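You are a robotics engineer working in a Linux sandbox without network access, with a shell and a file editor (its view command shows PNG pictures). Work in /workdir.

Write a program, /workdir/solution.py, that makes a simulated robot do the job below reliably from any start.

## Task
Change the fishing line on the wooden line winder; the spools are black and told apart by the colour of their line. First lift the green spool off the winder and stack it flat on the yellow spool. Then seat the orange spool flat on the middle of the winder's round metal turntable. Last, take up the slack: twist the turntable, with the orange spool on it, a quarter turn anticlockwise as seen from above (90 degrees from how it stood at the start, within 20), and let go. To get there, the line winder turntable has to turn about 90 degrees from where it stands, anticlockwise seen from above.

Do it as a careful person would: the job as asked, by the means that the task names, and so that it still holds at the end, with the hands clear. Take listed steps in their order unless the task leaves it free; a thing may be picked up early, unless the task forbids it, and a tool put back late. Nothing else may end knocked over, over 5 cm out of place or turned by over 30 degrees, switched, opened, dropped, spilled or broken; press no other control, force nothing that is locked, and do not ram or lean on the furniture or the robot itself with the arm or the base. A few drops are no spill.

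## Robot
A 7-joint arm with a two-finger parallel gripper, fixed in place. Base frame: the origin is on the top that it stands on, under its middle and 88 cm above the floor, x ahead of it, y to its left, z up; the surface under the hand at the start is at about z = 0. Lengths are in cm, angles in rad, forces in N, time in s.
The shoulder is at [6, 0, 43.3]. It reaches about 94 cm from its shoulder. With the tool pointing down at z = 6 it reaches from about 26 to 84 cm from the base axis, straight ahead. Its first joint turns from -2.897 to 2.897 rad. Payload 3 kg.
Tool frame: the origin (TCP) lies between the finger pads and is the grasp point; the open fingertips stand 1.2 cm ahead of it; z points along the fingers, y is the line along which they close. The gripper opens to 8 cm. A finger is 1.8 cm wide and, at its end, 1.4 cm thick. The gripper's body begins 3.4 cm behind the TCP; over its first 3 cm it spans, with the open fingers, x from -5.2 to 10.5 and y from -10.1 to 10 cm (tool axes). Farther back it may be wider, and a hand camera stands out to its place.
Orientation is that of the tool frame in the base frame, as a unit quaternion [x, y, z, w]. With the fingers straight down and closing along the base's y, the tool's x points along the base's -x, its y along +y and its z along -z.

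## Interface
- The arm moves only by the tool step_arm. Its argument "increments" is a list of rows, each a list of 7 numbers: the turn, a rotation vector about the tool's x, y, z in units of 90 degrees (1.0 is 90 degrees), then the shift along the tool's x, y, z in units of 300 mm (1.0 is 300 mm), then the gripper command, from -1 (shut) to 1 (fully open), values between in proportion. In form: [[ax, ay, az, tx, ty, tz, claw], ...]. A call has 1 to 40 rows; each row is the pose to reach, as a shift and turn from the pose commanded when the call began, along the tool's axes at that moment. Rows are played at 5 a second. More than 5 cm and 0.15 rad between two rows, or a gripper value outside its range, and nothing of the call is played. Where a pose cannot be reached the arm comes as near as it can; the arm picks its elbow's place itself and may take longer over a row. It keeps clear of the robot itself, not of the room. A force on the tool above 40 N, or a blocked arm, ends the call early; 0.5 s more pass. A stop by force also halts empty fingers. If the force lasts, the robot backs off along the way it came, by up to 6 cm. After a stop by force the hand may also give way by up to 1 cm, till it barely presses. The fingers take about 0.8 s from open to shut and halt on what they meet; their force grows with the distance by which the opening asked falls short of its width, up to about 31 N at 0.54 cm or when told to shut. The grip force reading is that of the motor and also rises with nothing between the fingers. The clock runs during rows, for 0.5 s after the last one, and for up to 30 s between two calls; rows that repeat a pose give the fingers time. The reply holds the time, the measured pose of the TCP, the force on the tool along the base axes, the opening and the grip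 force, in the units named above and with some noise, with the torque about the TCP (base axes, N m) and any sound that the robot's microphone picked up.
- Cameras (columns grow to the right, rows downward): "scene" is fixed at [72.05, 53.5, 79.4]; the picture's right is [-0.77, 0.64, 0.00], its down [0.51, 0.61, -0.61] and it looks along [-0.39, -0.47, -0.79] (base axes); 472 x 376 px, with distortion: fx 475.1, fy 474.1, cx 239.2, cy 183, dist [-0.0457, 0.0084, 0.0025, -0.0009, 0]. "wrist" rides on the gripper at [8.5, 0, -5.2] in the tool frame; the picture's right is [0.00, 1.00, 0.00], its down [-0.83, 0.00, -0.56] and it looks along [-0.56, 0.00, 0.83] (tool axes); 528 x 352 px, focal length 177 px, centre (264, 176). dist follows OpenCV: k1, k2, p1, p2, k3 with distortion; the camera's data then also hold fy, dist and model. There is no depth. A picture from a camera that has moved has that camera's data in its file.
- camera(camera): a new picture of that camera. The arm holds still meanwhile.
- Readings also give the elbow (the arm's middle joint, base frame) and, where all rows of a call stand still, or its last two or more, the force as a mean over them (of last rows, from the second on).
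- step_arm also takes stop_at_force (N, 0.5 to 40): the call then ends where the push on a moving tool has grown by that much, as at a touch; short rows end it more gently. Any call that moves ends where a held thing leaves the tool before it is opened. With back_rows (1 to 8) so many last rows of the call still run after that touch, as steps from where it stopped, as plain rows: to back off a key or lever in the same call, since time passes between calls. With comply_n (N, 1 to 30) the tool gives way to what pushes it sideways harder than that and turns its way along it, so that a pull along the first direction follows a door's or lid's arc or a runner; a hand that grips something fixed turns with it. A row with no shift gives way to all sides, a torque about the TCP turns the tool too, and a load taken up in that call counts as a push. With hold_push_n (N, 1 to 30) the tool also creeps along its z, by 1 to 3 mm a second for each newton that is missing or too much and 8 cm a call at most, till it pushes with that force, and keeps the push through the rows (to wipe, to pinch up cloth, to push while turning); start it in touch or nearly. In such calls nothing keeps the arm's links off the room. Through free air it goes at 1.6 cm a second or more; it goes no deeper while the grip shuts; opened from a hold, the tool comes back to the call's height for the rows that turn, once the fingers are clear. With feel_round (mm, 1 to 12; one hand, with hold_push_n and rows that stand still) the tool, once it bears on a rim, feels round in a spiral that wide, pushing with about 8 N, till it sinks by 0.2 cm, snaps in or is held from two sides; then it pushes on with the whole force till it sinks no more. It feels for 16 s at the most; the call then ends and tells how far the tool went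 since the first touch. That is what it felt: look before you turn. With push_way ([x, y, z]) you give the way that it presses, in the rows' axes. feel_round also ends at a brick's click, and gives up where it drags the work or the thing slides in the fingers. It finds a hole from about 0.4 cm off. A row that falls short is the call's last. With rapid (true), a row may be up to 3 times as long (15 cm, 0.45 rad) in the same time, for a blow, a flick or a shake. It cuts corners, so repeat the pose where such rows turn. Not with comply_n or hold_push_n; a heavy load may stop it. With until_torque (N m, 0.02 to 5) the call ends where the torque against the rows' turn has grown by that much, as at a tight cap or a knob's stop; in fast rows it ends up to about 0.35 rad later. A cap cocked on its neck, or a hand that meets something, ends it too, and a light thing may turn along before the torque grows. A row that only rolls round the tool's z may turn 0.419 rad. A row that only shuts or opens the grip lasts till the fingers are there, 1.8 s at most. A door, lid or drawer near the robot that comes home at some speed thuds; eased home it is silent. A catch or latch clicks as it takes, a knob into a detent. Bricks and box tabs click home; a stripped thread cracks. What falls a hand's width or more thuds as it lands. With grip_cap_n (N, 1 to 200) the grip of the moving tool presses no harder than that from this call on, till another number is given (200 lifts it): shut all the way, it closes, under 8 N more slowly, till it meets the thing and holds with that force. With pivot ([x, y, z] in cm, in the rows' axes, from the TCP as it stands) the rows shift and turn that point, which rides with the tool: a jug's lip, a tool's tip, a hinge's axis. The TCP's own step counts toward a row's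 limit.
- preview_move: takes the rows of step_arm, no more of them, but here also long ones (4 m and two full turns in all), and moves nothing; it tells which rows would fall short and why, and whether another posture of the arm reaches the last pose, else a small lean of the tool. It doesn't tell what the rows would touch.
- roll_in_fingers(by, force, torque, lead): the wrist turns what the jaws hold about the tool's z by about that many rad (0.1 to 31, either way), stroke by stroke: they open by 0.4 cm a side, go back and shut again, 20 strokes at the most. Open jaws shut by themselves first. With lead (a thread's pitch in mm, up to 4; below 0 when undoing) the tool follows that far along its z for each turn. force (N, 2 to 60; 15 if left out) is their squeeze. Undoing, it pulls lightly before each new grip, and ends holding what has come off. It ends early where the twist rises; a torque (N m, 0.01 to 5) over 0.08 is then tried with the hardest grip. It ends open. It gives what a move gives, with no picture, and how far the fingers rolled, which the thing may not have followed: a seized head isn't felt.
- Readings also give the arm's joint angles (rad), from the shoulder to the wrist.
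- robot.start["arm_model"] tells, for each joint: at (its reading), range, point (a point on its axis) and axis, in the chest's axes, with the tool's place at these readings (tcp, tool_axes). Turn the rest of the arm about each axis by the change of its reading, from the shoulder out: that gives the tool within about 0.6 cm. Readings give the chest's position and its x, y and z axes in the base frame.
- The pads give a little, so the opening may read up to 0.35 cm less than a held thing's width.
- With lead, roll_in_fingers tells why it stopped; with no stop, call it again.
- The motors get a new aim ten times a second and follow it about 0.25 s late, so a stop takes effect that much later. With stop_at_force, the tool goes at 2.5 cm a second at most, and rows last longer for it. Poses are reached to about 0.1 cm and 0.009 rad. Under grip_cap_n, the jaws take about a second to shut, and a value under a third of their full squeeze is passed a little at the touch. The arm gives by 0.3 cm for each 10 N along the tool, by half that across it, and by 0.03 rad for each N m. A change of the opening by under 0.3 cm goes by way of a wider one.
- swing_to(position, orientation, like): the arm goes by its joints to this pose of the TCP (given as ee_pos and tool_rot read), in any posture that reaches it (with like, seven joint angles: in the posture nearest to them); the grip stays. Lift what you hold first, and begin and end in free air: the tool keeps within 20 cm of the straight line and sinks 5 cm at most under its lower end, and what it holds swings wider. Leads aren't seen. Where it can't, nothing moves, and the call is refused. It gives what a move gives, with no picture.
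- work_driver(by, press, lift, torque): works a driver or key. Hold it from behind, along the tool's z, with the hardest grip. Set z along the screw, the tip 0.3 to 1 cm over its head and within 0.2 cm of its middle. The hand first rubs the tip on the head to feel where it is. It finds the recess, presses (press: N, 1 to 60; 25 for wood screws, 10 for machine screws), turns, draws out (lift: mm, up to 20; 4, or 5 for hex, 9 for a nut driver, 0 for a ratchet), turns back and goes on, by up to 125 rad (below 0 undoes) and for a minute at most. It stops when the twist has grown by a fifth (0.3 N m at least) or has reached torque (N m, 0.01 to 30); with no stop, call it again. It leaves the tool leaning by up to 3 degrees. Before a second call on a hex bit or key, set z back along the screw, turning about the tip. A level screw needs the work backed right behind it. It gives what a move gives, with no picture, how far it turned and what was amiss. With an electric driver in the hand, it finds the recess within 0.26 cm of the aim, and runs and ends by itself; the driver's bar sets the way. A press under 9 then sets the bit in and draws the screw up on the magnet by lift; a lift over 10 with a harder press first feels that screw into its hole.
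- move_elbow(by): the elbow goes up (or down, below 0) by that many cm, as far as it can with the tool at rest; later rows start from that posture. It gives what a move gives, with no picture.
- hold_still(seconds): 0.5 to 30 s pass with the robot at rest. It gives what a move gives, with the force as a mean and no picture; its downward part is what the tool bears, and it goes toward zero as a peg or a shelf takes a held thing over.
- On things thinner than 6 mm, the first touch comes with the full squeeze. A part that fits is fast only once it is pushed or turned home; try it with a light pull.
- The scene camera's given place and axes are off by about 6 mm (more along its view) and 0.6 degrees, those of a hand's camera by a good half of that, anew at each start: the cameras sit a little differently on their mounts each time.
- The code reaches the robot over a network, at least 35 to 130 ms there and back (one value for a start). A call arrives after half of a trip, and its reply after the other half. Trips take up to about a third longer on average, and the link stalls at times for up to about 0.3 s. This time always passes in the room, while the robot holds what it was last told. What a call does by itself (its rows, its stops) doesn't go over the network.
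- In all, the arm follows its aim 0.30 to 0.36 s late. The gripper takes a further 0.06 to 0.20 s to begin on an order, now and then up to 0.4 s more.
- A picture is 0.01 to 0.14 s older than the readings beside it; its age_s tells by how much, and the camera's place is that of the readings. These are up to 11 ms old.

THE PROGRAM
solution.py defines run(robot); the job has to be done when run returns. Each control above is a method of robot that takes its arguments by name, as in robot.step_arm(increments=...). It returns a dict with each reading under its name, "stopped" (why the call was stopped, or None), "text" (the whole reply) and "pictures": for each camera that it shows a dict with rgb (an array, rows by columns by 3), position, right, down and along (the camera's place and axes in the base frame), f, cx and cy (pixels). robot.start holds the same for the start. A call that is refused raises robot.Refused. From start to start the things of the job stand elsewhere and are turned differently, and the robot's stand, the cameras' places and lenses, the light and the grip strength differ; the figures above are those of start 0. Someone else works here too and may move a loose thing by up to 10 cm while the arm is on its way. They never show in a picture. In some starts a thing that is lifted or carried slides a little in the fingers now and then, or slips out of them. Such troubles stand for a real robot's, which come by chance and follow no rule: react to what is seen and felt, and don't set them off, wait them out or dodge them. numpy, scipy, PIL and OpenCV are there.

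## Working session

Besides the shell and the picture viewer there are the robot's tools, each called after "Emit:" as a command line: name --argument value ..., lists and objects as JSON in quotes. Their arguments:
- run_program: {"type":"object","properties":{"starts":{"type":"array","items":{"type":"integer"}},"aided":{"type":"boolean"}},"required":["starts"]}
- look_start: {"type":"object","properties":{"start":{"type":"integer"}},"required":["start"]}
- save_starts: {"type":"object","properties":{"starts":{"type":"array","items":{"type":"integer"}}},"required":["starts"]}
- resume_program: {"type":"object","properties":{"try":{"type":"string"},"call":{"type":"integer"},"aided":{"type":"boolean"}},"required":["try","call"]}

Start 0 reads:
time_s: 0.0
ee_pos: [55.09, -10.01, 26.23]
tool_rot: [0.0, 1.0, 0.0, 0.0]
ft_force: [-0.6, 0.2, -0.1]
torque: [0.03, 0.05, -0.01]
gripper_width: 8.02
gripper_force: 0.1
joint angles: [-0.576, 0.143, 0.37, 2.391, -0.089, 0.618, -0.138]
elbow: [17.82, -3.93, 73.47]
chest position: [0.0, 0.0, 43.29]
chest axes: [[1.0, 0.0, 0.0], [0.0, 1.0, 0.0], [0.0, 0.0, 1.0]]
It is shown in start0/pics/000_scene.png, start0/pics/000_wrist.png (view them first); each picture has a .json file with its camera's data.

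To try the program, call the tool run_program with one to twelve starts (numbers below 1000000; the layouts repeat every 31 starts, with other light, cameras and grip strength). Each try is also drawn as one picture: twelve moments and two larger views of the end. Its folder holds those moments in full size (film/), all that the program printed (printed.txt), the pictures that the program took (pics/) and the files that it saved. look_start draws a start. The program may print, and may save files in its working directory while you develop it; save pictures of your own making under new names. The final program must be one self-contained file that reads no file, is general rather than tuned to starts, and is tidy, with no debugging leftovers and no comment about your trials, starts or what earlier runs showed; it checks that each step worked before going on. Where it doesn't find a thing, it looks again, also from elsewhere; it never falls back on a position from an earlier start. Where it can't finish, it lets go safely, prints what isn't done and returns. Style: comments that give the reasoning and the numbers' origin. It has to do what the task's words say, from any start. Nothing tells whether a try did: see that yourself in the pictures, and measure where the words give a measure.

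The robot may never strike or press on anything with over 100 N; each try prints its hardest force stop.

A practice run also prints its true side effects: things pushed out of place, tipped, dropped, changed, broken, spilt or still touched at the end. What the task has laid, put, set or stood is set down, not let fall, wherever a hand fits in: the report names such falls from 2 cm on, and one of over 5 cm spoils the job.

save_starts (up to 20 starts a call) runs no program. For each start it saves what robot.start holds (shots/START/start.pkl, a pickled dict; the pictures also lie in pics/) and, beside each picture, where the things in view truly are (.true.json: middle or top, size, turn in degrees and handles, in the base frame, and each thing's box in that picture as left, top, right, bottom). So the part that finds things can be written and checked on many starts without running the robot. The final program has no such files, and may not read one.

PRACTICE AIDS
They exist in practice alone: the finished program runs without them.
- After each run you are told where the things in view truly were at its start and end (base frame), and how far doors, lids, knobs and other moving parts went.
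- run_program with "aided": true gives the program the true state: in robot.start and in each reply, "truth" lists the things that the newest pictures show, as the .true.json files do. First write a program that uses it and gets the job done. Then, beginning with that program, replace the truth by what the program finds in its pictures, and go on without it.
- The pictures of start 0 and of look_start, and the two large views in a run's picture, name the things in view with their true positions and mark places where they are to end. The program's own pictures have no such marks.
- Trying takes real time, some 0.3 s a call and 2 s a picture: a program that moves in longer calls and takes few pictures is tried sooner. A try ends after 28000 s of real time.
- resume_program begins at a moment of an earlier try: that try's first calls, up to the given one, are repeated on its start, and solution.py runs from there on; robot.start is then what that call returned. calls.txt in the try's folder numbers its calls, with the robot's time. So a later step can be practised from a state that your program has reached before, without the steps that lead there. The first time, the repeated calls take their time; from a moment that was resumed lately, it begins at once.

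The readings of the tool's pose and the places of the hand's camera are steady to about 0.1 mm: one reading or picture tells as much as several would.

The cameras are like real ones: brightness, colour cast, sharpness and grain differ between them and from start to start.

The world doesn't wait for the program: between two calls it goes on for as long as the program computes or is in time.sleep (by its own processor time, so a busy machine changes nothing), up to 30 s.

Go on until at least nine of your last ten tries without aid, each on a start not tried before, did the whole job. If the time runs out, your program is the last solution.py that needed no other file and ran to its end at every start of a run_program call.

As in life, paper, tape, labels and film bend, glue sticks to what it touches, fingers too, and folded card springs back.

```bash
cd /workdir; ls -laR . | head -50; cat start0/pics/*.json; nproc; python3 -c "import cv2, scipy, numpy, sys; print(cv2.__version__, scipy.__version__, numpy.__version__, sys.version)"
```

```text
.:
total 16
drwxr-xr-x  4 agent agent 4096 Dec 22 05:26 .
drwxr-xr-x 22 root  root  4096 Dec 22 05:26 ..
drwxr-xr-x  2 agent agent 4096 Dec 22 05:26 pics
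drwxr-xr-x  3 agent agent 4096 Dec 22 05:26 start0

./pics:
total 8
drwxr-xr-x 2 agent agent 4096 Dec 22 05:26 .
drwxr-xr-x 4 agent agent 4096 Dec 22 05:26 ..

./start0:
total 12
drwxr-xr-x 3 agent agent 4096 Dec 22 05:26 .
drwxr-xr-x 4 agent agent 4096 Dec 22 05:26 ..
drwxr-xr-x 2 agent agent 4096 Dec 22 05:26 pics

./start0/pics:
total 520
drwxr-xr-x 2 agent agent   4096 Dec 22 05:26 .
drwxr-xr-x 3 agent agent   4096 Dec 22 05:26 ..
-rw-r--r-- 1 agent agent    272 Jan  1  1970 000_scene.json
-rw-r--r-- 1 agent agent 275318 Jan  1  1970 000_scene.png
-rw-r--r-- 1 agent agent    193 Jan  1  1970 000_wrist.json
-rw-r--r-- 1 agent agent 236608 Jan  1  1970 000_wrist.png
{"position": [72.05, 53.5, 79.4], "right": [-0.7682, 0.6402, 0.0], "down": [0.5078, 0.6093, -0.6091], "along": [-0.3899, -0.4679, -0.7931], "f": 475.1, "cx": 239.2, "cy": 183.0, "fy": 474.1, "dist": [-0.0457, 0.0084, 0.0025, -0.0009, 0], "model": "radial", "age_s": 0.032}{"position": [46.49, -9.96, 31.38], "right": [0.0005, 1.0, -0.0013], "down": [0.8266, 0.0004, 0.5629], "along": [0.5629, -0.0013, -0.8266], "f": 177.1, "cx": 264.0, "cy": 176.0, "age_s": 0.024}2
4.12.0 1.16.1 2.3.5 3.13.15 (main, Aug  5 2026, 12:25:43) [GCC 15.3.0]
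```

View /workdir/start0/pics/000_scene.png

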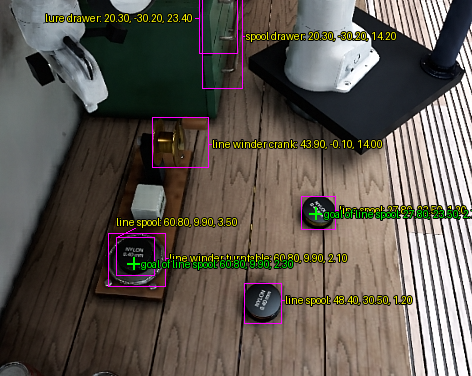

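View /workdir/start0/pics/000_wrist.png

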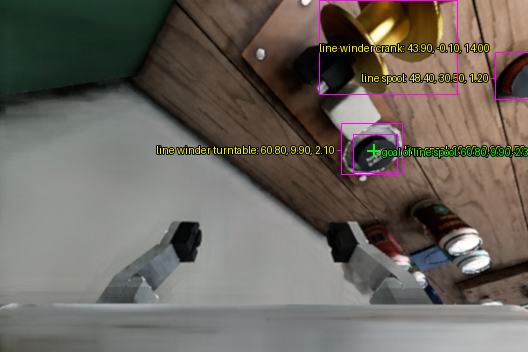

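Emit:
save_starts --starts '[0,1,2,3,4,5,6,7,8,9,10,11,12,13,14,15,16,17,18,19]'

```text
shots/0: start.pkl, pics/000_scene.true.json, pics/000_wrist.true.json
shots/1: start.pkl, pics/000_scene.true.json, pics/000_wrist.true.json
shots/2: start.pkl, pics/000_scene.true.json, pics/000_wrist.true.json
shots/3: start.pkl, pics/000_scene.true.json, pics/000_wrist.true.json
shots/4: start.pkl, pics/000_scene.true.json, pics/000_wrist.true.json
shots/5: start.pkl, pics/000_scene.true.json, pics/000_wrist.true.json
shots/6: start.pkl, pics/000_scene.true.json, pics/000_wrist.true.json
shots/7: start.pkl, pics/000_scene.true.json, pics/000_wrist.true.json
shots/8: start.pkl, pics/000_scene.true.json, pics/000_wrist.true.json
shots/9: start.pkl, pics/000_scene.true.json, pics/000_wrist.true.json
shots/10: start.pkl, pics/000_scene.true.json, pics/000_wrist.true.json
shots/11: start.pkl, pics/000_scene.true.json, pics/000_wrist.true.json
shots/12: start.pkl, pics/000_scene.true.json, pics/000_wrist.true.json
shots/13: start.pkl, pics/000_scene.true.json, pics/000_wrist.true.json
shots/14: start.pkl, pics/000_scene.true.json, pics/000_wrist.true.json
shots/15: start.pkl, pics/000_scene.true.json, pics/000_wrist.true.json
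shots/16: start.pkl, pics/000_scene.true.json, pics/000_wrist.true.json
shots/17: start.pkl, pics/000_scene.true.json, pics/000_wrist.true.json
shots/18: start.pkl, pics/000_scene.true.json, pics/000_wrist.true.json
shots/19: start.pkl, pics/000_scene.true.json, pics/000_wrist.true.json
```

```bash
cd /workdir; ls -R shots/0; cat shots/0/pics/*.true.json; python3 -c "
import pickle
d=pickle.load(open('shots/0/start.pkl','rb'))
for k,v in d.items():
    if k=='pictures':
        for c,p in v.items():
            print(c,{a:(b.shape if hasattr(b,'shape') else b) for a,b in p.items()})
    else: print(k,repr(v))
"
```

```text
shots/0:
pics
start.pkl

shots/0/pics:
000_scene.json
000_scene.png
000_scene.true.json
000_wrist.json
000_wrist.png
000_wrist.true.json
{"time_s": 0.0, "things": [{"name": "line spool", "centre": [60.8, 9.9, 3.5], "size": [6.4, 6.4, 2.4], "yaw": 135.0, "tilt": 0, "foot_top_z": [2.3, 4.7], "box": [116, 237, 154, 275]}, {"name": "line spool", "centre": [27.8, 23.5, 1.2], "size": [6.4, 6.4, 2.4], "yaw": 84.0, "tilt": 0, "foot_top_z": [0.0, 2.4], "box": [301, 196, 335, 229]}, {"name": "line spool", "centre": [48.4, 30.5, 1.2], "size": [6.4, 6.4, 2.4], "yaw": -154.0, "tilt": 0, "foot_top_z": [0.0, 2.4], "box": [244, 283, 281, 323]}, {"name": "line winder's spool seat", "top": [60.8, 9.9, 2.3], "size": [3.0, 3.0], "yaw": -135.0}, {"name": "line winder turntable", "centre": [60.8, 9.9, 2.1], "moves": "turns", "axis": [0.0, 0.0, 1.0], "pivot": [60.8, 9.9, 2.0], "now": -0.0, "shut_open": [0.0, 360.0], "box": [108, 233, 165, 286]}, {"name": "line winder crank", "centre": [43.9, -0.1, 14.0], "handles": [[40.7, 3.1, 18.5]], "moves": "turns", "axis": [0.71, -0.71, 0.0], "pivot": [43.4, 0.4, 13.0], "now": -0.0, "shut_open": [0.0, 360.0], "box": [152, 117, 208, 167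]}, {"name": "lure drawer", "centre": [20.3, -30.2, 23.4], "handles": [[11.3, -21.2, 24.1]], "moves": "slides", "axis": [-0.71, 0.71, 0.0], "now": 0.0, "shut_open": [0.0, 17.0], "box": [199, -13, 237, 53]}, {"name": "spool drawer", "centre": [20.3, -30.2, 14.2], "handles": [[11.3, -21.2, 14.9]], "moves": "slides", "axis": [-0.71, 0.71, 0.0], "now": 0.0, "shut_open": [0.0, 17.0], "box": [202, -13, 242, 88]}]}{"time_s": 0.0, "things": [{"name": "line spool", "centre": [60.8, 9.9, 3.5], "size": [6.4, 6.4, 2.4], "yaw": 135.0, "tilt": 0, "foot_top_z": [2.3, 4.7], "box": [353, 134, 397, 172]}, {"name": "line spool", "centre": [27.8, 23.5, 1.2], "size": [6.4, 6.4, 2.4], "yaw": 84.0, "tilt": 0, "foot_top_z": [0.0, 2.4]}, {"name": "line spool", "centre": [48.4, 30.5, 1.2], "size": [6.4, 6.4, 2.4], "yaw": -154.0, "tilt": 0, "foot_top_z": [0.0, 2.4], "box": [495, 52, 528, 99]}, {"name": "line winder's spool seat", "top": [60.8, 9.9, 2.3], "size": [3.0, 3.0], "yaw": -135.0}, {"name": "line winder turntable", "centre": [60.8, 9.9, 2.1], "moves": "turns", "axis": [0.0, 0.0, 1.0], "pivot": [60.8, 9.9, 2.0], "now": -0.0, "shut_open": [0.0, 360.0], "box": [341, 123, 402, 174]}, {"name": "line winder crank", "centre": [43.9, -0.1, 14.0], "handles": [[40.7, 3.1, 18.5]], "moves": "turns", "axis": [0.71, -0.71, 0.0], "pivot": [43.4, 0.4, 13.0], "now": -0.0, "shut_open": [0.0, 360.0], "box": [319, 0, 457, 94]}, {"name": "lure drawer", "centre": [20.3, -30.2, 23.4], "handles": [[11.3, -21.2, 24.1]], "moves": "slides", "axis": [-0.71, 0.71, 0.0], "now": 0.0, "shut_open": [0.0, 17.0]}, {"name": "spool drawer", "centre": [20.3, -30.2, 14.2], "handles": [[11.3, -21.2, 14.9]], "moves": "slides", "axis": [-0.71, 0.71, 0.0], "now": 0.0, "shut_open": [0.0, 17.0]}]}stopped None
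text 'time_s: 0.0\nee_pos: [55.09, -10.01, 26.23]\ntool_rot: [0.0, 1.0, 0.0, 0.0]\nft_force: [-0.6, 0.2, -0.1]\ntorque: [0.03, 0.05, -0.01]\ngripper_width: 8.02\ngripper_force: 0.1\njoint angles: [-0.576, 0.143, 0.37, 2.391, -0.089, 0.618, -0.138]\nelbow: [17.82, -3.93, 73.47]\nchest position: [0.0, 0.0, 43.29]\nchest axes: [[1.0, 0.0, 0.0], [0.0, 1.0, 0.0], [0.0, 0.0, 1.0]]'
time_s 0.0
ee_pos [55.09, -10.01, 26.23]
tool_rot [0.0, 1.0, 0.0, 0.0]
ft_force [-0.6, 0.2, -0.1]
torque [0.03, 0.05, -0.01]
gripper_width 8.02
gripper_force 0.1
joint angles [-0.576, 0.143, 0.37, 2.391, -0.089, 0.618, -0.138]
elbow [17.82, -3.93, 73.47]
chest position [0.0, 0.0, 43.29]
chest axes [[1.0, 0.0, 0.0], [0.0, 1.0, 0.0], [0.0, 0.0, 1.0]]
scene {'position': (3,), 'right': (3,), 'down': (3,), 'along': (3,), 'f': 475.1, 'cx': 239.2, 'cy': 183.0, 'fy': 474.1, 'dist': (5,), 'model': 'radial', 'age_s': 0.032, 'rgb': (376, 472, 3)}
wrist {'position': (3,), 'right': (3,), 'down': (3,), 'along': (3,), 'f': 177.1, 'cx': 264.0, 'cy': 176.0, 'age_s': 0.024, 'rgb': (352, 528, 3)}
arm_model {'at': [-0.57648, 0.14347, 0.36966, 2.3918, -0.08936, 0.61767, -0.13718], 'range': [[-2.86234, 2.86234], [-1.72788, 1.72788], [-2.86234, 2.86234], [0.10472, 3.03687], [-2.86234, 2.86234], [-0.57596, 3.12414], [-3.64774, 2.07694]], 'point': [[6.0, 0.0, 0.0], [6.0, 0.0, 0.0], [9.79, -2.46, 31.28], [17.8, -4.11, 30.18], [46.36, -8.8, 3.64], [46.36, -8.8, 3.64], [55.08, -10.01, -7.06]], 'axis': [[0.0, 0.0, 1.0], [0.545, 0.8384, 0.0], [0.1198, -0.0779, 0.9897], [0.2083, 0.9767, 0.0517], [0.5738, -0.0793, -0.8152], [0.1368, 0.9906, -0.0001], [0.0, -0.0001, -1.0]], 'slides': [False, False, False, False, False, False, False], 'tcp': [55.08, -10.01, -17.06], 'tool_axes': [[-1.0, 0.0, 0.0], [0.0, 1.0, -0.0001], [0.0, -0.0001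, -1.0]]}
```

Emit:
save_starts --starts '[20,21,22,23,24,25,26,27,28,29,30]'

```text
shots/20: start.pkl, pics/000_scene.true.json, pics/000_wrist.true.json
shots/21: start.pkl, pics/000_scene.true.json, pics/000_wrist.true.json
shots/22: start.pkl, pics/000_scene.true.json, pics/000_wrist.true.json
shots/23: start.pkl, pics/000_scene.true.json, pics/000_wrist.true.json
shots/24: start.pkl, pics/000_scene.true.json, pics/000_wrist.true.json
shots/25: start.pkl, pics/000_scene.true.json, pics/000_wrist.true.json
shots/26: start.pkl, pics/000_scene.true.json, pics/000_wrist.true.json
shots/27: start.pkl, pics/000_scene.true.json, pics/000_wrist.true.json
shots/28: start.pkl, pics/000_scene.true.json, pics/000_wrist.true.json
shots/29: start.pkl, pics/000_scene.true.json, pics/000_wrist.true.json
shots/30: start.pkl, pics/000_scene.true.json, pics/000_wrist.true.json
```

```bash
cd /workdir; mkdir -p tmp; cat > tmp/sheet.py <<'E'
import pickle, json, numpy as np, cv2
for s in range(31):
    d=pickle.load(open(f'shots/{s}/start.pkl','rb'))
    t=json.load(open(f'shots/{s}/pics/000_scene.true.json'))['things']
    sc=d['pictures']['scene']
    print(s,'ee',d['ee_pos'],d['tool_rot'],'cam',sc['position'],sc['along'].round(2),sc['f'],sc['rgb'].shape, d['pictures']['wrist']['f'], d['pictures']['wrist']['rgb'].shape)
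    for x in t:
        if 'drawer' in x['name']: continue
        print('    ',x['name'],x.get('centre',x.get('top')),x.get('size'),x.get('yaw'),x.get('now'),x.get('box'))
for k in range(0,31,6):
    ims=[]
    for s in range(k,k+6):
        if s<31:
            d=pickle.load(open(f'shots/{s}/start.pkl','rb'))
            im=d['pictures']['scene']['rgb'].copy()
            im=cv2.resize(im,(660,526),interpolation=cv2.INTER_CUBIC)
            cv2.putText(im,str(s),(5,25),0,0.9,(255,255,0),2)
        else: im=np.zeros((526,660,3),np.uint8)
        ims.append(im)
    cv2.imwrite(f'tmp/sheet{k}.png',np.vstack([np.hstack(ims[:3]),np.hstack(ims[3:])])[...,::-1])
E
python3 tmp/sheet.py
```

```text
0 ee [55.09, -10.01, 26.23] [0.0, 1.0, 0.0, 0.0] cam [72.05 53.5  79.4 ] [-0.39 -0.47 -0.79] 475.1 (376, 472, 3) 177.1 (352, 528, 3)
     line spool [60.8, 9.9, 3.5] [6.4, 6.4, 2.4] 135.0 None [116, 237, 154, 275]
     line spool [27.8, 23.5, 1.2] [6.4, 6.4, 2.4] 84.0 None [301, 196, 335, 229]
     line spool [48.4, 30.5, 1.2] [6.4, 6.4, 2.4] -154.0 None [244, 283, 281, 323]
     line winder's spool seat [60.8, 9.9, 2.3] [3.0, 3.0] -135.0 None None
     line winder turntable [60.8, 9.9, 2.1] None None -0.0 [108, 233, 165, 286]
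     line winder crank [43.9, -0.1, 14.0] None None -0.0 [152, 117, 208, 167]
1 ee [29.23, 42.43, 29.71] [0.0, 1.0, 0.0, 0.0] cam [83.05 47.98 75.36] [-0.52 -0.33 -0.79] 434.7 (376, 472, 3) 177.1 (352, 528, 3)
     line spool [60.8, 9.9, 3.5] [6.4, 6.4, 2.4] 135.0 None [114, 236, 150, 272]
     line spool [38.3, 29.8, 1.2] [6.4, 6.4, 2.4] 90.0 None [267, 206, 300, 238]
     line spool [52.4, 37.8, 1.2] [6.4, 6.4, 2.4] 86.0 None [267, 278, 304, 318]
     line winder's spool seat [60.8, 9.9, 2.3] [3.0, 3.0] -135.0 None None
     line winder turntable [60.8, 9.9, 2.1] None None -0.0 [105, 232, 161, 283]
2 ee [40.53, -6.55, 32.82] [0.0, 1.0, 0.0, 0.0] cam [93.8  43.12 74.63] [-0.59 -0.31 -0.75] 405.0 (376, 472, 3) 177.1 (352, 528, 3)
     line spool [64.3, 13.4, 3.5] [6.4, 6.4, 2.4] 135.0 None [159, 257, 191, 292]
     line spool [35.6, 20.6, 1.2] [6.4, 6.4, 2.4] 86.0 None [253, 184, 280, 211]
     line spool [56.6, 38.8, 1.2] [6.4, 6.4, 2.4] 97.0 None [289, 284, 324, 320]
     line winder's spool seat [64.3, 13.4, 2.3] [3.0, 3.0] -135.0 None None
     line winder turntable [64.3, 13.4, 2.1] None None -0.0 [150, 255, 202, 302]
     line winder crank [47.4, 3.5, 14.0] None None -0.0 [155, 141, 204, 195]
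     snorkel [65.0, 0.9, 60.8] [39.6, 11.5, 3.6] -135.0 None [11, -10, 61, 18]
3 ee [48.12, 6.22, 30.84] [0.0, 1.0, 0.0, 0.0] cam [49.49 60.82 76.34] [-0.22 -0.6  -0.77] 441.4 (376, 472, 3) 177.1 (352, 528, 3)
     line spool [57.3, 6.4, 3.5] [6.4, 6.4, 2.4] 135.0 None [89, 216, 125, 249]
     line spool [25.4, 25.7, 1.2] [6.4, 6.4, 2.4] -138.0 None [279, 252, 314, 288]
     line spool [44.5, 22.1, 1.2] [6.4, 6.4, 2.4] 109.0 None [175, 268, 211, 305]
     line winder's spool seat [57.3, 6.4, 2.3] [3.0, 3.0] -135.0 None None
     line winder turntable [57.3, 6.4, 2.1] None None -0.0 [80, 213, 135, 259]
     line winder crank [40.4, -3.6, 14.0] None None -0.0 [146, 116, 201, 165]
     empty can [67.5, 31.5, 5.8] [6.6, 6.6, 11.5] -75.0 None [32, 341, 93, 379]
     empty can [76.7, 22.3, 5.8] [6.6, 6.6, 11.5] -175.0 None [-6, 306, 31, 367]
4 ee [41.34, 14.59, 25.04] [0.0, 1.0, 0.0, 0.0] cam [ 54.31 107.73  78.44] [-0.21 -0.79 -0.57] 490.2 (376, 472, 3) 177.1 (352, 528, 3)
     line spool [52.9, 9.0, 3.5] [6.4, 6.4, 2.4] 136.0 None [131, 196, 158, 219]
     line spool [22.0, 16.3, 1.2] [6.4, 6.4, 2.4] -92.0 None [258, 201, 284, 224]
     line spool [45.8, 33.0, 1.2] [6.4, 6.4, 2.4] 53.0 None [175, 263, 206, 291]
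     line winder's spool seat [53.7, 9.9, 2.3] [3.0, 3.0] -135.0 None None
     line winder turntable [53.7, 9.9, 2.1] None None -0.0 [121, 203, 163, 228]
     line winder crank [36.8, -0.1, 14.0] None None -0.0 [180, 127, 222, 165]
     empty can [65.1, 33.9, 5.8] [6.6, 6.6, 11.5] -75.0 None [75, 251, 115, 310]
     empty can [74.3, 24.7, 5.8] [6.6, 6.6, 11.5] -175.0 None [29, 230, 71, 285]
     empty can [72.2, 40.9, 5.8] [6.6, 6.6, 11.5] -125.0 None [34, 283, 80, 345]
5 ee [21.71, 49.32, 27.34] [0.0, 1.0, 0.0, 0.0] cam [78.71 58.04 75.94] [-0.51 -0.42 -0.75] 416.6 (376, 472, 3) 177.1 (352, 528, 3)
     line spool [64.3, 13.4, 3.5] [6.4, 6.4, 2.4] 135.0 None [88, 261, 124, 296]
     line spool [32.5, 23.9, 1.2] [6.4, 6.4, 2.4] -40.0 None [237, 199, 265, 227]
     line spool [56.6, 28.2, 1.2] [6.4, 6.4, 2.4] 135.0 None [172, 283, 207, 319]
     line winder's spool seat [64.3, 13.4, 2.3] [3.0, 3.0] -135.0 None None
     line winder turntable [64.3, 13.4, 2.1] None None -0.0 [80, 257, 135, 307]
6 ee [3.04, 51.42, 30.21] [0.0, 1.0, 0.0, 0.0] cam [18.67 84.34 74.02] [ 0.05 -0.61 -0.79] 473.1 (376, 472, 3) 177.1 (352, 528, 3)
     line spool [36.0, 50.0, 3.5] [6.4, 6.4, 2.4] 180.0 None [133, 251, 174, 292]
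     line spool [15.7, 39.1, 1.2] [6.4, 6.4, 2.4] 82.0 None [261, 212, 297, 249]
     line spool [23.9, 55.0, 1.2] [6.4, 6.4, 2.4] 180.0 None [204, 290, 244, 333]
     line winder's spool seat [36.0, 50.0, 2.3] [3.0, 3.0] -90.0 None None
     line winder turntable [36.0, 50.0, 2.1] None None -0.0 [123, 246, 186, 304]
     line winder crank [31.1, 31.0, 14.0] None None -0.0 [172, 119, 233, 174]
7 ee [49.54, 15.24, 27.18] [0.0, 1.0, 0.0, 0.0] cam [65.44 56.69 82.11] [-0.29 -0.48 -0.83] 434.5 (376, 472, 3) 177.1 (352, 528, 3)
     line spool [61.2, 8.7, 3.5] [6.4, 6.4, 2.4] -127.0 None [118, 213, 151, 246]
     line spool [27.8, 18.2, 1.2] [6.4, 6.4, 2.4] 106.0 None [278, 181, 308, 211]
     line spool [51.8, 34.9, 1.2] [6.4, 6.4, 2.4] 99.0 None [223, 298, 258, 335]
     line winder's spool seat [60.8, 9.9, 2.3] [3.0, 3.0] -135.0 None None
     line winder turntable [60.8, 9.9, 2.1] None None -0.0 [114, 213, 165, 259]
     line winder crank [43.9, -0.1, 14.0] None None -0.0 [165, 118, 215, 160]
     empty can [66.0, 40.1, 5.8] [6.6, 6.6, 11.5] -75.0 None [160, 352, 206, 379]
     empty can [75.2, 30.9, 5.8] [6.6, 6.6, 11.5] -175.0 None [83, 333, 135, 379]
8 ee [35.5, 41.35, 25.95] [0.0, 1.0, 0.0, 0.0] cam [79.39 34.04 80.  ] [-0.55 -0.21 -0.81] 398.3 (376, 472, 3) 177.1 (352, 528, 3)
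     line spool [60.8, 9.9, 3.5] [6.4, 6.4, 2.4] 135.0 None [137, 287, 172, 324]
     line spool [23.0, 32.0, 1.2] [6.4, 6.4, 2.4] -104.0 None [302, 182, 330, 211]
     line spool [36.1, 37.1, 1.2] [6.4, 6.4, 2.4] 35.0 None [308, 235, 339, 267]
     line winder's spool seat [60.8, 9.9, 2.3] [3.0, 3.0] -135.0 None None
     line winder turntable [60.8, 9.9, 2.1] None None -0.0 [129, 282, 182, 335]
     empty can [58.7, 47.4, 5.8] [6.6, 6.6, 11.5] -75.0 None [328, 342, 379, 379]
     empty can [67.9, 38.2, 5.8] [6.6, 6.6, 11.5] -175.0 None [277, 377, 295, 379]
     empty can [65.8, 54.4, 5.8] [6.6, 6.6, 11.5] -125.0 None None
     line winder crank [43.9, -0.1, 14.0] None None -0.0 [121, 162, 173, 221]
     empty can [75.0, 45.3, 5.8] [6.6, 6.6, 11.5] 135.0 None None
9 ee [55.6, 6.55, 24.11] [0.0, 1.0, 0.0, 0.0] cam [ 94.79  57.68 110.03] [-0.48 -0.34 -0.81] 490.2 (376, 472, 3) 177.1 (352, 528, 3)
     line spool [64.3, 13.4, 3.5] [6.4, 6.4, 2.4] 135.0 None [148, 258, 175, 288]
     line spool [27.9, 35.8, 1.2] [6.4, 6.4, 2.4] -168.0 None [306, 205, 332, 230]
     line spool [44.7, 39.2, 1.2] [6.4, 6.4, 2.4] 139.0 None [284, 258, 310, 287]
     line winder's spool seat [64.3, 13.4, 2.3] [3.0, 3.0] -135.0 None None
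     line winder turntable [64.3, 13.4, 2.1] None None -0.0 [140, 255, 184, 296]
     line winder crank [47.4, 3.5, 14.0] None None -0.0 [157, 161, 196, 202]
     snorkel [65.0, 0.9, 60.8] [39.6, 11.5, 3.6] -135.0 None [-7, -12, 83, 170]
10 ee [40.5, -6.71, 32.02] [0.0, 1.0, 0.0, 0.0] cam [93.66 41.97 71.53] [-0.63 -0.34 -0.7 ] 417.7 (376, 472, 3) 177.1 (352, 528, 3)
     line spool [60.8, 9.9, 3.5] [6.4, 6.4, 2.4] 135.0 None [159, 253, 194, 288]
     line spool [24.9, 24.2, 1.2] [6.4, 6.4, 2.4] 153.0 None [301, 174, 330, 200]
     line spool [53.2, 33.1, 1.2] [6.4, 6.4, 2.4] 117.0 None [286, 279, 322, 317]
     line winder's spool seat [60.8, 9.9, 2.3] [3.0, 3.0] -135.0 None None
     line winder turntable [60.8, 9.9, 2.1] None None -0.0 [150, 251, 204, 298]
     line winder crank [43.9, -0.1, 14.0] None None -0.0 [160, 133, 210, 188]
11 ee [30.74, -13.55, 32.38] [0.0, 1.0, 0.0, 0.0] cam [43.52 75.13 57.61] [-0.01 -0.83 -0.56] 490.2 (376, 472, 3) 177.1 (352, 528, 3)
     line spool [60.7, 8.7, 3.5] [6.4, 6.4, 2.4] 123.0 None [120, 212, 159, 246]
     line spool [29.2, 10.0, 1.2] [6.4, 6.4, 2.4] 106.0 None [301, 225, 338, 259]
     line spool [49.2, 26.9, 1.2] [6.4, 6.4, 2.4] -112.0 None [178, 296, 222, 341]
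     line winder's spool seat [60.8, 9.9, 2.3] [3.0, 3.0] -135.0 None None
     line winder turntable [60.8, 9.9, 2.1] None None 0.0 [108, 222, 169, 260]
     line winder crank [43.9, -0.1, 14.0] None None -0.0 [205, 126, 266, 180]
12 ee [31.22, 37.14, 32.6] [0.0, 1.0, 0.0, 0.0] cam [55.9  53.47 77.11] [-0.22 -0.53 -0.82] 490.2 (376, 472, 3) 177.1 (352, 528, 3)
     line spool [57.3, 6.4, 3.5] [6.4, 6.4, 2.4] 135.0 None [104, 196, 144, 235]
     line spool [34.5, 19.4, 1.2] [6.4, 6.4, 2.4] -40.0 None [256, 219, 294, 258]
     line spool [49.4, 26.8, 1.2] [6.4, 6.4, 2.4] -44.0 None [189, 287, 229, 330]
     line winder's spool seat [57.3, 6.4, 2.3] [3.0, 3.0] -135.0 None None
     line winder turntable [57.3, 6.4, 2.1] None None -0.0 [95, 193, 156, 246]
13 ee [43.33, 9.33, 32.8] [0.0, 1.0, 0.0, 0.0] cam [91.62 86.97 96.42] [-0.45 -0.55 -0.7 ] 490.2 (376, 472, 3) 177.1 (352, 528, 3)
     line spool [60.8, 9.9, 3.5] [6.4, 6.4, 2.4] 135.0 None [121, 212, 148, 237]
     line spool [21.5, 33.4, 1.2] [6.4, 6.4, 2.4] 83.0 None [300, 201, 325, 224]
     line spool [39.2, 46.0, 1.2] [6.4, 6.4, 2.4] 115.0 None [283, 265, 311, 293]
     line winder's spool seat [60.8, 9.9, 2.3] [3.0, 3.0] -135.0 None None
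     line winder turntable [60.8, 9.9, 2.1] None None -0.0 [114, 211, 156, 245]
     line winder crank [43.9, -0.1, 14.0] None None -0.0 [150, 128, 190, 165]
     snorkel [61.5, -2.7, 60.8] [39.6, 11.5, 3.6] -135.0 None [-5, -12, 78, 34]
14 ee [12.17, -31.28, 33.25] [0.0, 1.0, 0.0, 0.0] cam [51.61 25.93 83.01] [-0.33 -0.53 -0.78] 408.4 (376, 472, 3) 177.1 (352, 528, 3)
     line spool [50.0, -36.0, 3.5] [6.4, 6.4, 2.4] 90.0 None [87, 204, 117, 232]
     line spool [25.2, -5.0, 1.2] [6.4, 6.4, 2.4] 74.0 None [248, 257, 279, 289]
     line spool [51.8, -16.7, 1.2] [6.4, 6.4, 2.4] 129.0 None [113, 275, 146, 307]
     line winder's spool seat [50.0, -36.0, 2.3] [3.0, 3.0] 180.0 None None
     line winder turntable [50.0, -36.0, 2.1] None None -0.0 [81, 201, 126, 240]
     line winder crank [31.0, -31.1, 14.0] None None -0.0 [156, 148, 199, 190]
15 ee [48.24, 5.24, 26.03] [0.0, 1.0, 0.0, 0.0] cam [ 99.64  49.17 108.95] [-0.52 -0.29 -0.8 ] 490.2 (376, 472, 3) 177.1 (352, 528, 3)
     line spool [60.8, 9.9, 3.5] [6.4, 6.4, 2.4] 135.0 None [164, 259, 192, 288]
     line spool [27.0, 28.1, 1.2] [6.4, 6.4, 2.4] 145.0 None [295, 194, 320, 219]
     line spool [51.5, 31.5, 1.2] [6.4, 6.4, 2.4] 38.0 None [263, 273, 291, 302]
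     line winder's spool seat [60.8, 9.9, 2.3] [3.0, 3.0] -135.0 None None
     line winder turntable [60.8, 9.9, 2.1] None None -0.0 [157, 256, 201, 297]
     line winder crank [43.9, -0.1, 14.0] None None -0.0 [163, 165, 188, 203]
     snorkel [61.5, -2.7, 60.8] [39.6, 11.5, 3.6] -135.0 None [24, -12, 107, 169]
     empty can [69.9, 36.1, 5.8] [6.6, 6.6, 11.5] -75.0 None [242, 337, 275, 380]
     empty can [79.1, 26.9, 5.8] [6.6, 6.6, 11.5] -175.0 None [178, 354, 213, 380]
16 ee [40.46, -6.96, 30.49] [0.0, 1.0, 0.0, 0.0] cam [74.14 52.03 78.24] [-0.45 -0.43 -0.78] 488.7 (376, 472, 3) 177.1 (352, 528, 3)
     line spool [57.3, 6.4, 3.5] [6.4, 6.4, 2.4] 135.0 None [106, 241, 145, 279]
     line spool [25.2, 31.0, 1.2] [6.4, 6.4, 2.4] -126.0 None [330, 219, 365, 255]
     line spool [49.9, 26.9, 1.2] [6.4, 6.4, 2.4] -116.0 None [220, 293, 258, 334]
     line winder's spool seat [57.3, 6.4, 2.3] [3.0, 3.0] -135.0 None None
     line winder turntable [57.3, 6.4, 2.1] None None -0.0 [97, 237, 157, 291]
     line winder crank [40.4, -3.6, 14.0] None None -0.0 [134, 115, 189, 168]
17 ee [-29.7, 47.47, 27.86] [0.0, 1.0, 0.0, 0.0] cam [-27.14  91.95  70.21] [ 0.42 -0.63 -0.65] 490.2 (376, 472, 3) 177.1 (352, 528, 3)
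     line spool [31.0, 50.0, 3.5] [6.4, 6.4, 2.4] 180.0 None [94, 201, 129, 233]
     line spool [-0.8, 31.3, 1.2] [6.4, 6.4, 2.4] -82.0 None [286, 217, 320, 250]
     line spool [1.3, 52.0, 1.2] [6.4, 6.4, 2.4] -67.0 None [214, 283, 253, 323]
     line winder's spool seat [31.0, 50.0, 2.3] [3.0, 3.0] -90.0 None None
     line winder turntable [31.0, 50.0, 2.1] None None -0.0 [85, 201, 140, 242]
18 ee [11.09, 47.89, 31.76] [0.0, 1.0, 0.0, 0.0] cam [76.07 37.28 85.44] [-0.52 -0.16 -0.84] 393.4 (376, 472, 3) 177.1 (352, 528, 3)
     line spool [60.8, 9.9, 3.5] [6.4, 6.4, 2.4] 135.0 None [120, 284, 152, 318]
     line spool [22.3, 31.7, 1.2] [6.4, 6.4, 2.4] 124.0 None [269, 173, 294, 199]
     line spool [38.4, 35.0, 1.2] [6.4, 6.4, 2.4] -69.0 None [264, 230, 292, 259]
     line winder's spool seat [60.8, 9.9, 2.3] [3.0, 3.0] -135.0 None None
     line winder turntable [60.8, 9.9, 2.1] None None -0.0 [113, 278, 162, 328]
19 ee [36.25, -9.92, 32.61] [0.0, 1.0, 0.0, 0.0] cam [87.82 58.39 58.88] [-0.6  -0.56 -0.57] 461.0 (376, 472, 3) 177.1 (352, 528, 3)
     line spool [57.3, 6.4, 3.5] [6.4, 6.4, 2.4] 135.0 None [119, 238, 157, 273]
     line spool [25.5, 23.1, 1.2] [6.4, 6.4, 2.4] 62.0 None [305, 208, 339, 238]
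     line spool [46.4, 31.8, 1.2] [6.4, 6.4, 2.4] 25.0 None [272, 287, 313, 328]
     line winder's spool seat [57.3, 6.4, 2.3] [3.0, 3.0] -135.0 None None
     line winder turntable [57.3, 6.4, 2.1] None None -0.0 [109, 240, 170, 283]
     line winder crank [40.4, -3.6, 14.0] None None -0.0 [153, 120, 205, 175]
20 ee [32.87, 40.8, 22.6] [0.0, 1.0, 0.0, 0.0] cam [89.65 42.18 76.15] [-0.58 -0.28 -0.77] 452.7 (376, 472, 3) 177.1 (352, 528, 3)
     line spool [64.3, 13.4, 3.5] [6.4, 6.4, 2.4] 135.0 None [130, 277, 170, 318]
     line spool [34.9, 35.4, 1.2] [6.4, 6.4, 2.4] 15.0 None [310, 207, 344, 241]
     line spool [54.0, 33.5, 1.2] [6.4, 6.4, 2.4] 76.0 None [263, 281, 300, 321]
     line winder's spool seat [64.3, 13.4, 2.3] [3.0, 3.0] -135.0 None None
     line winder turntable [64.3, 13.4, 2.1] None None -0.0 [120, 272, 181, 330]
     empty can [64.3, 48.9, 5.8] [6.6, 6.6, 11.5] -75.0 None [331, 356, 382, 379]
     line winder crank [47.4, 3.5, 14.0] None None -0.0 [124, 139, 181, 201]
     empty can [73.5, 39.7, 5.8] [6.6, 6.6, 11.5] -175.0 None None
     empty can [71.3, 55.9, 5.8] [6.6, 6.6, 11.5] -125.0 None None
21 ee [44.97, 18.21, 29.01] [0.0, 1.0, 0.0, 0.0] cam [74.41 47.69 76.47] [-0.37 -0.44 -0.82] 458.0 (376, 472, 3) 177.1 (352, 528, 3)
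     line spool [64.3, 13.4, 3.5] [6.4, 6.4, 2.4] 135.0 None [138, 242, 176, 282]
     line spool [40.5, 18.7, 1.2] [6.4, 6.4, 2.4] -34.0 None [261, 196, 295, 230]
     line spool [60.0, 24.8, 1.2] [6.4, 6.4, 2.4] 135.0 None [199, 279, 237, 320]
     line winder's spool seat [64.3, 13.4, 2.3] [3.0, 3.0] -135.0 None None
     line winder turntable [64.3, 13.4, 2.1] None None -0.0 [129, 237, 188, 293]
     line winder crank [47.4, 3.5, 14.0] None None -0.0 [174, 118, 232, 170]
     empty can [80.5, 32.6, 5.8] [6.6, 6.6, 11.5] -75.0 None None
22 ee [40.95, 2.78, 32.62] [0.0, 1.0, 0.0, 0.0] cam [-26.47  45.49  68.81] [ 0.68 -0.33 -0.65] 409.7 (376, 472, 3) 177.1 (352, 528, 3)
     line spool [53.7, 9.9, 3.5] [6.4, 6.4, 2.4] 135.0 None [216, 143, 240, 165]
     line spool [15.2, 31.0, 1.2] [6.4, 6.4, 2.4] 176.0 None [192, 284, 227, 320]
     line spool [31.7, 40.5, 1.2] [6.4, 6.4, 2.4] -149.0 None [121, 241, 154, 272]
     line winder's spool seat [53.7, 9.9, 2.3] [3.0, 3.0] -135.0 None None
     line winder turntable [53.7, 9.9, 2.1] None None -0.0 [208, 147, 248, 170]
     line winder crank [36.8, -0.1, 14.0] None None -0.0 [278, 125, 319, 166]
23 ee [36.25, 32.25, 25.2] [0.0, 1.0, 0.0, 0.0] cam [ 23.98 -23.02  78.99] [ 0.19  0.6  -0.78] 438.8 (376, 472, 3) 177.1 (352, 528, 3)
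     line spool [60.8, 9.9, 3.5] [6.4, 6.4, 2.4] 135.0 None [358, 236, 395, 271]
     line spool [33.7, 32.1, 1.2] [6.4, 6.4, 2.4] -152.0 None [195, 191, 225, 221]
     line spool [52.7, 25.1, 1.2] [6.4, 6.4, 2.4] 135.0 None [290, 193, 320, 224]
     line winder's spool seat [60.8, 9.9, 2.3] [3.0, 3.0] -135.0 None None
     line winder turntable [60.8, 9.9, 2.1] None None -0.0 [348, 231, 402, 282]
     line winder crank [43.9, -0.1, 14.0] None None -0.0 [285, 265, 354, 342]
     empty can [73.2, 32.9, 5.8] [6.6, 6.6, 11.5] -75.0 None [359, 120, 398, 172]
24 ee [33.62, 43.35, 30.92] [0.0, 1.0, 0.0, 0.0] cam [ 82.35  58.86 107.45] [-0.44 -0.39 -0.81] 490.2 (376, 472, 3) 177.1 (352, 528, 3)
     line spool [53.7, 9.9, 3.5] [6.4, 6.4, 2.4] 135.0 None [149, 244, 177, 273]
     line spool [23.8, 25.1, 1.2] [6.4, 6.4, 2.4] 40.0 None [278, 206, 303, 232]
     line spool [48.5, 22.2, 1.2] [6.4, 6.4, 2.4] 135.0 None [203, 263, 230, 293]
     line winder's spool seat [53.7, 9.9, 2.3] [3.0, 3.0] -135.0 None None
     line winder turntable [53.7, 9.9, 2.1] None None -0.0 [142, 241, 186, 281]
25 ee [12.16, 51.59, 26.19] [0.0, 1.0, 0.0, 0.0] cam [82.14 43.41 74.74] [-0.63 -0.22 -0.74] 454.2 (376, 472, 3) 177.1 (352, 528, 3)
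     line spool [53.7, 9.9, 3.5] [6.4, 6.4, 2.4] 135.0 None [93, 278, 133, 317]
     line spool [27.1, 29.6, 1.2] [6.4, 6.4, 2.4] 93.0 None [250, 204, 282, 235]
     line spool [42.4, 39.7, 1.2] [6.4, 6.4, 2.4] -165.0 None [277, 278, 314, 318]
     line winder's spool seat [53.7, 9.9, 2.3] [3.0, 3.0] -135.0 None None
     line winder turntable [53.7, 9.9, 2.1] None None -0.0 [85, 274, 145, 329]
     empty can [50.1, 48.9, 5.8] [6.6, 6.6, 11.5] -75.0 None [317, 310, 369, 374]
26 ee [23.01, 33.25, 32.53] [0.0, 1.0, 0.0, 0.0] cam [85.12 40.24 79.3 ] [-0.55 -0.26 -0.79] 434.0 (376, 472, 3) 177.1 (352, 528, 3)
     line spool [64.3, 13.4, 3.5] [6.4, 6.4, 2.4] 135.0 None [135, 293, 172, 332]
     line spool [32.8, 29.3, 1.2] [6.4, 6.4, 2.4] 148.0 None [280, 203, 310, 234]
     line spool [47.2, 41.3, 1.2] [6.4, 6.4, 2.4] 8.0 None [310, 280, 346, 317]
     line winder's spool seat [64.3, 13.4, 2.3] [3.0, 3.0] -135.0 None None
     line winder turntable [64.3, 13.4, 2.1] None None -0.0 [125, 288, 183, 344]
     line winder crank [47.4, 3.5, 14.0] None None -0.0 [125, 162, 180, 222]
27 ee [43.32, 21.84, 22.59] [0.0, 1.0, 0.0, 0.0] cam [11.79 77.41 57.38] [ 0.27 -0.81 -0.52] 480.3 (376, 472, 3) 177.1 (352, 528, 3)
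     line spool [60.8, 9.9, 3.5] [6.4, 6.4, 2.4] 135.0 None [97, 198, 131, 226]
     line spool [30.4, 23.3, 1.2] [6.4, 6.4, 2.4] -92.0 None [216, 283, 256, 322]
     line spool [50.3, 33.2, 1.2] [6.4, 6.4, 2.4] -20.0 None [74, 295, 117, 336]
     line winder's spool seat [60.8, 9.9, 2.3] [3.0, 3.0] -135.0 None None
     line winder turntable [60.8, 9.9, 2.1] None None -0.0 [88, 202, 141, 233]
     line winder crank [43.9, -0.1, 14.0] None None -0.0 [183, 135, 232, 183]
     empty can [73.0, 33.0, 5.8] [6.6, 6.6, 11.5] -75.0 None [-7, 245, 3, 291]
     empty can [82.2, 23.8, 5.8] [6.6, 6.6, 11.5] -175.0 None [-7, 216, -1, 245]
     empty can [80.1, 40.1, 5.8] [6.6, 6.6, 11.5] -125.0 None None
28 ee [48.45, -2.41, 26.82] [0.0, 1.0, 0.0, 0.0] cam [82.43 35.   75.22] [-0.57 -0.33 -0.75] 397.7 (376, 472, 3) 177.1 (352, 528, 3)
     line spool [60.8, 9.9, 3.5] [6.4, 6.4, 2.4] 135.0 None [160, 285, 196, 323]
     line spool [22.4, 13.9, 1.2] [6.4, 6.4, 2.4] -116.0 None [272, 173, 299, 199]
     line spool [46.2, 26.9, 1.2] [6.4, 6.4, 2.4] -164.0 None [276, 272, 309, 307]
     line winder's spool seat [60.8, 9.9, 2.3] [3.0, 3.0] -135.0 None None
     line winder turntable [60.8, 9.9, 2.1] None None -0.0 [151, 282, 206, 334]
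     line winder crank [43.9, -0.1, 14.0] None None -0.0 [161, 161, 213, 216]
     snorkel [61.5, -2.7, 60.8] [39.6, 11.5, 3.6] -135.0 None [-4, -10, 45, 73]
29 ee [29.95, 38.18, 29.57] [0.0, 1.0, 0.0, 0.0] cam [82.62 57.3  77.7 ] [-0.46 -0.43 -0.78] 469.1 (376, 472, 3) 177.1 (352, 528, 3)
     line spool [60.8, 9.9, 3.5] [6.4, 6.4, 2.4] 135.0 None [118, 214, 154, 249]
     line spool [27.6, 33.3, 1.2] [6.4, 6.4, 2.4] 167.0 None [322, 189, 356, 221]
     line spool [54.2, 37.8, 1.2] [6.4, 6.4, 2.4] -144.0 None [252, 288, 289, 328]
     line winder's spool seat [60.8, 9.9, 2.3] [3.0, 3.0] -135.0 None None
     line winder turntable [60.8, 9.9, 2.1] None None -0.0 [109, 211, 165, 260]
     line winder crank [43.9, -0.1, 14.0] None None -0.0 [143, 96, 195, 147]
30 ee [44.96, 6.58, 30.49] [0.0, 1.0, 0.0, 0.0] cam [90.08 40.05 74.79] [-0.65 -0.26 -0.71] 429.8 (376, 472, 3) 177.1 (352, 528, 3)
     line spool [60.8, 9.9, 3.5] [6.4, 6.4, 2.4] 135.0 None [123, 291, 161, 330]
     line spool [22.6, 25.2, 1.2] [6.4, 6.4, 2.4] 180.0 None [273, 183, 301, 210]
     line spool [42.2, 41.8, 1.2] [6.4, 6.4, 2.4] 70.0 None [321, 271, 357, 307]
     line winder's spool seat [60.8, 9.9, 2.3] [3.0, 3.0] -135.0 None None
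     line winder turntable [60.8, 9.9, 2.1] None None -0.0 [114, 286, 172, 341]
     line winder crank [43.9, -0.1, 14.0] None None -0.0 [112, 160, 165, 222]
```

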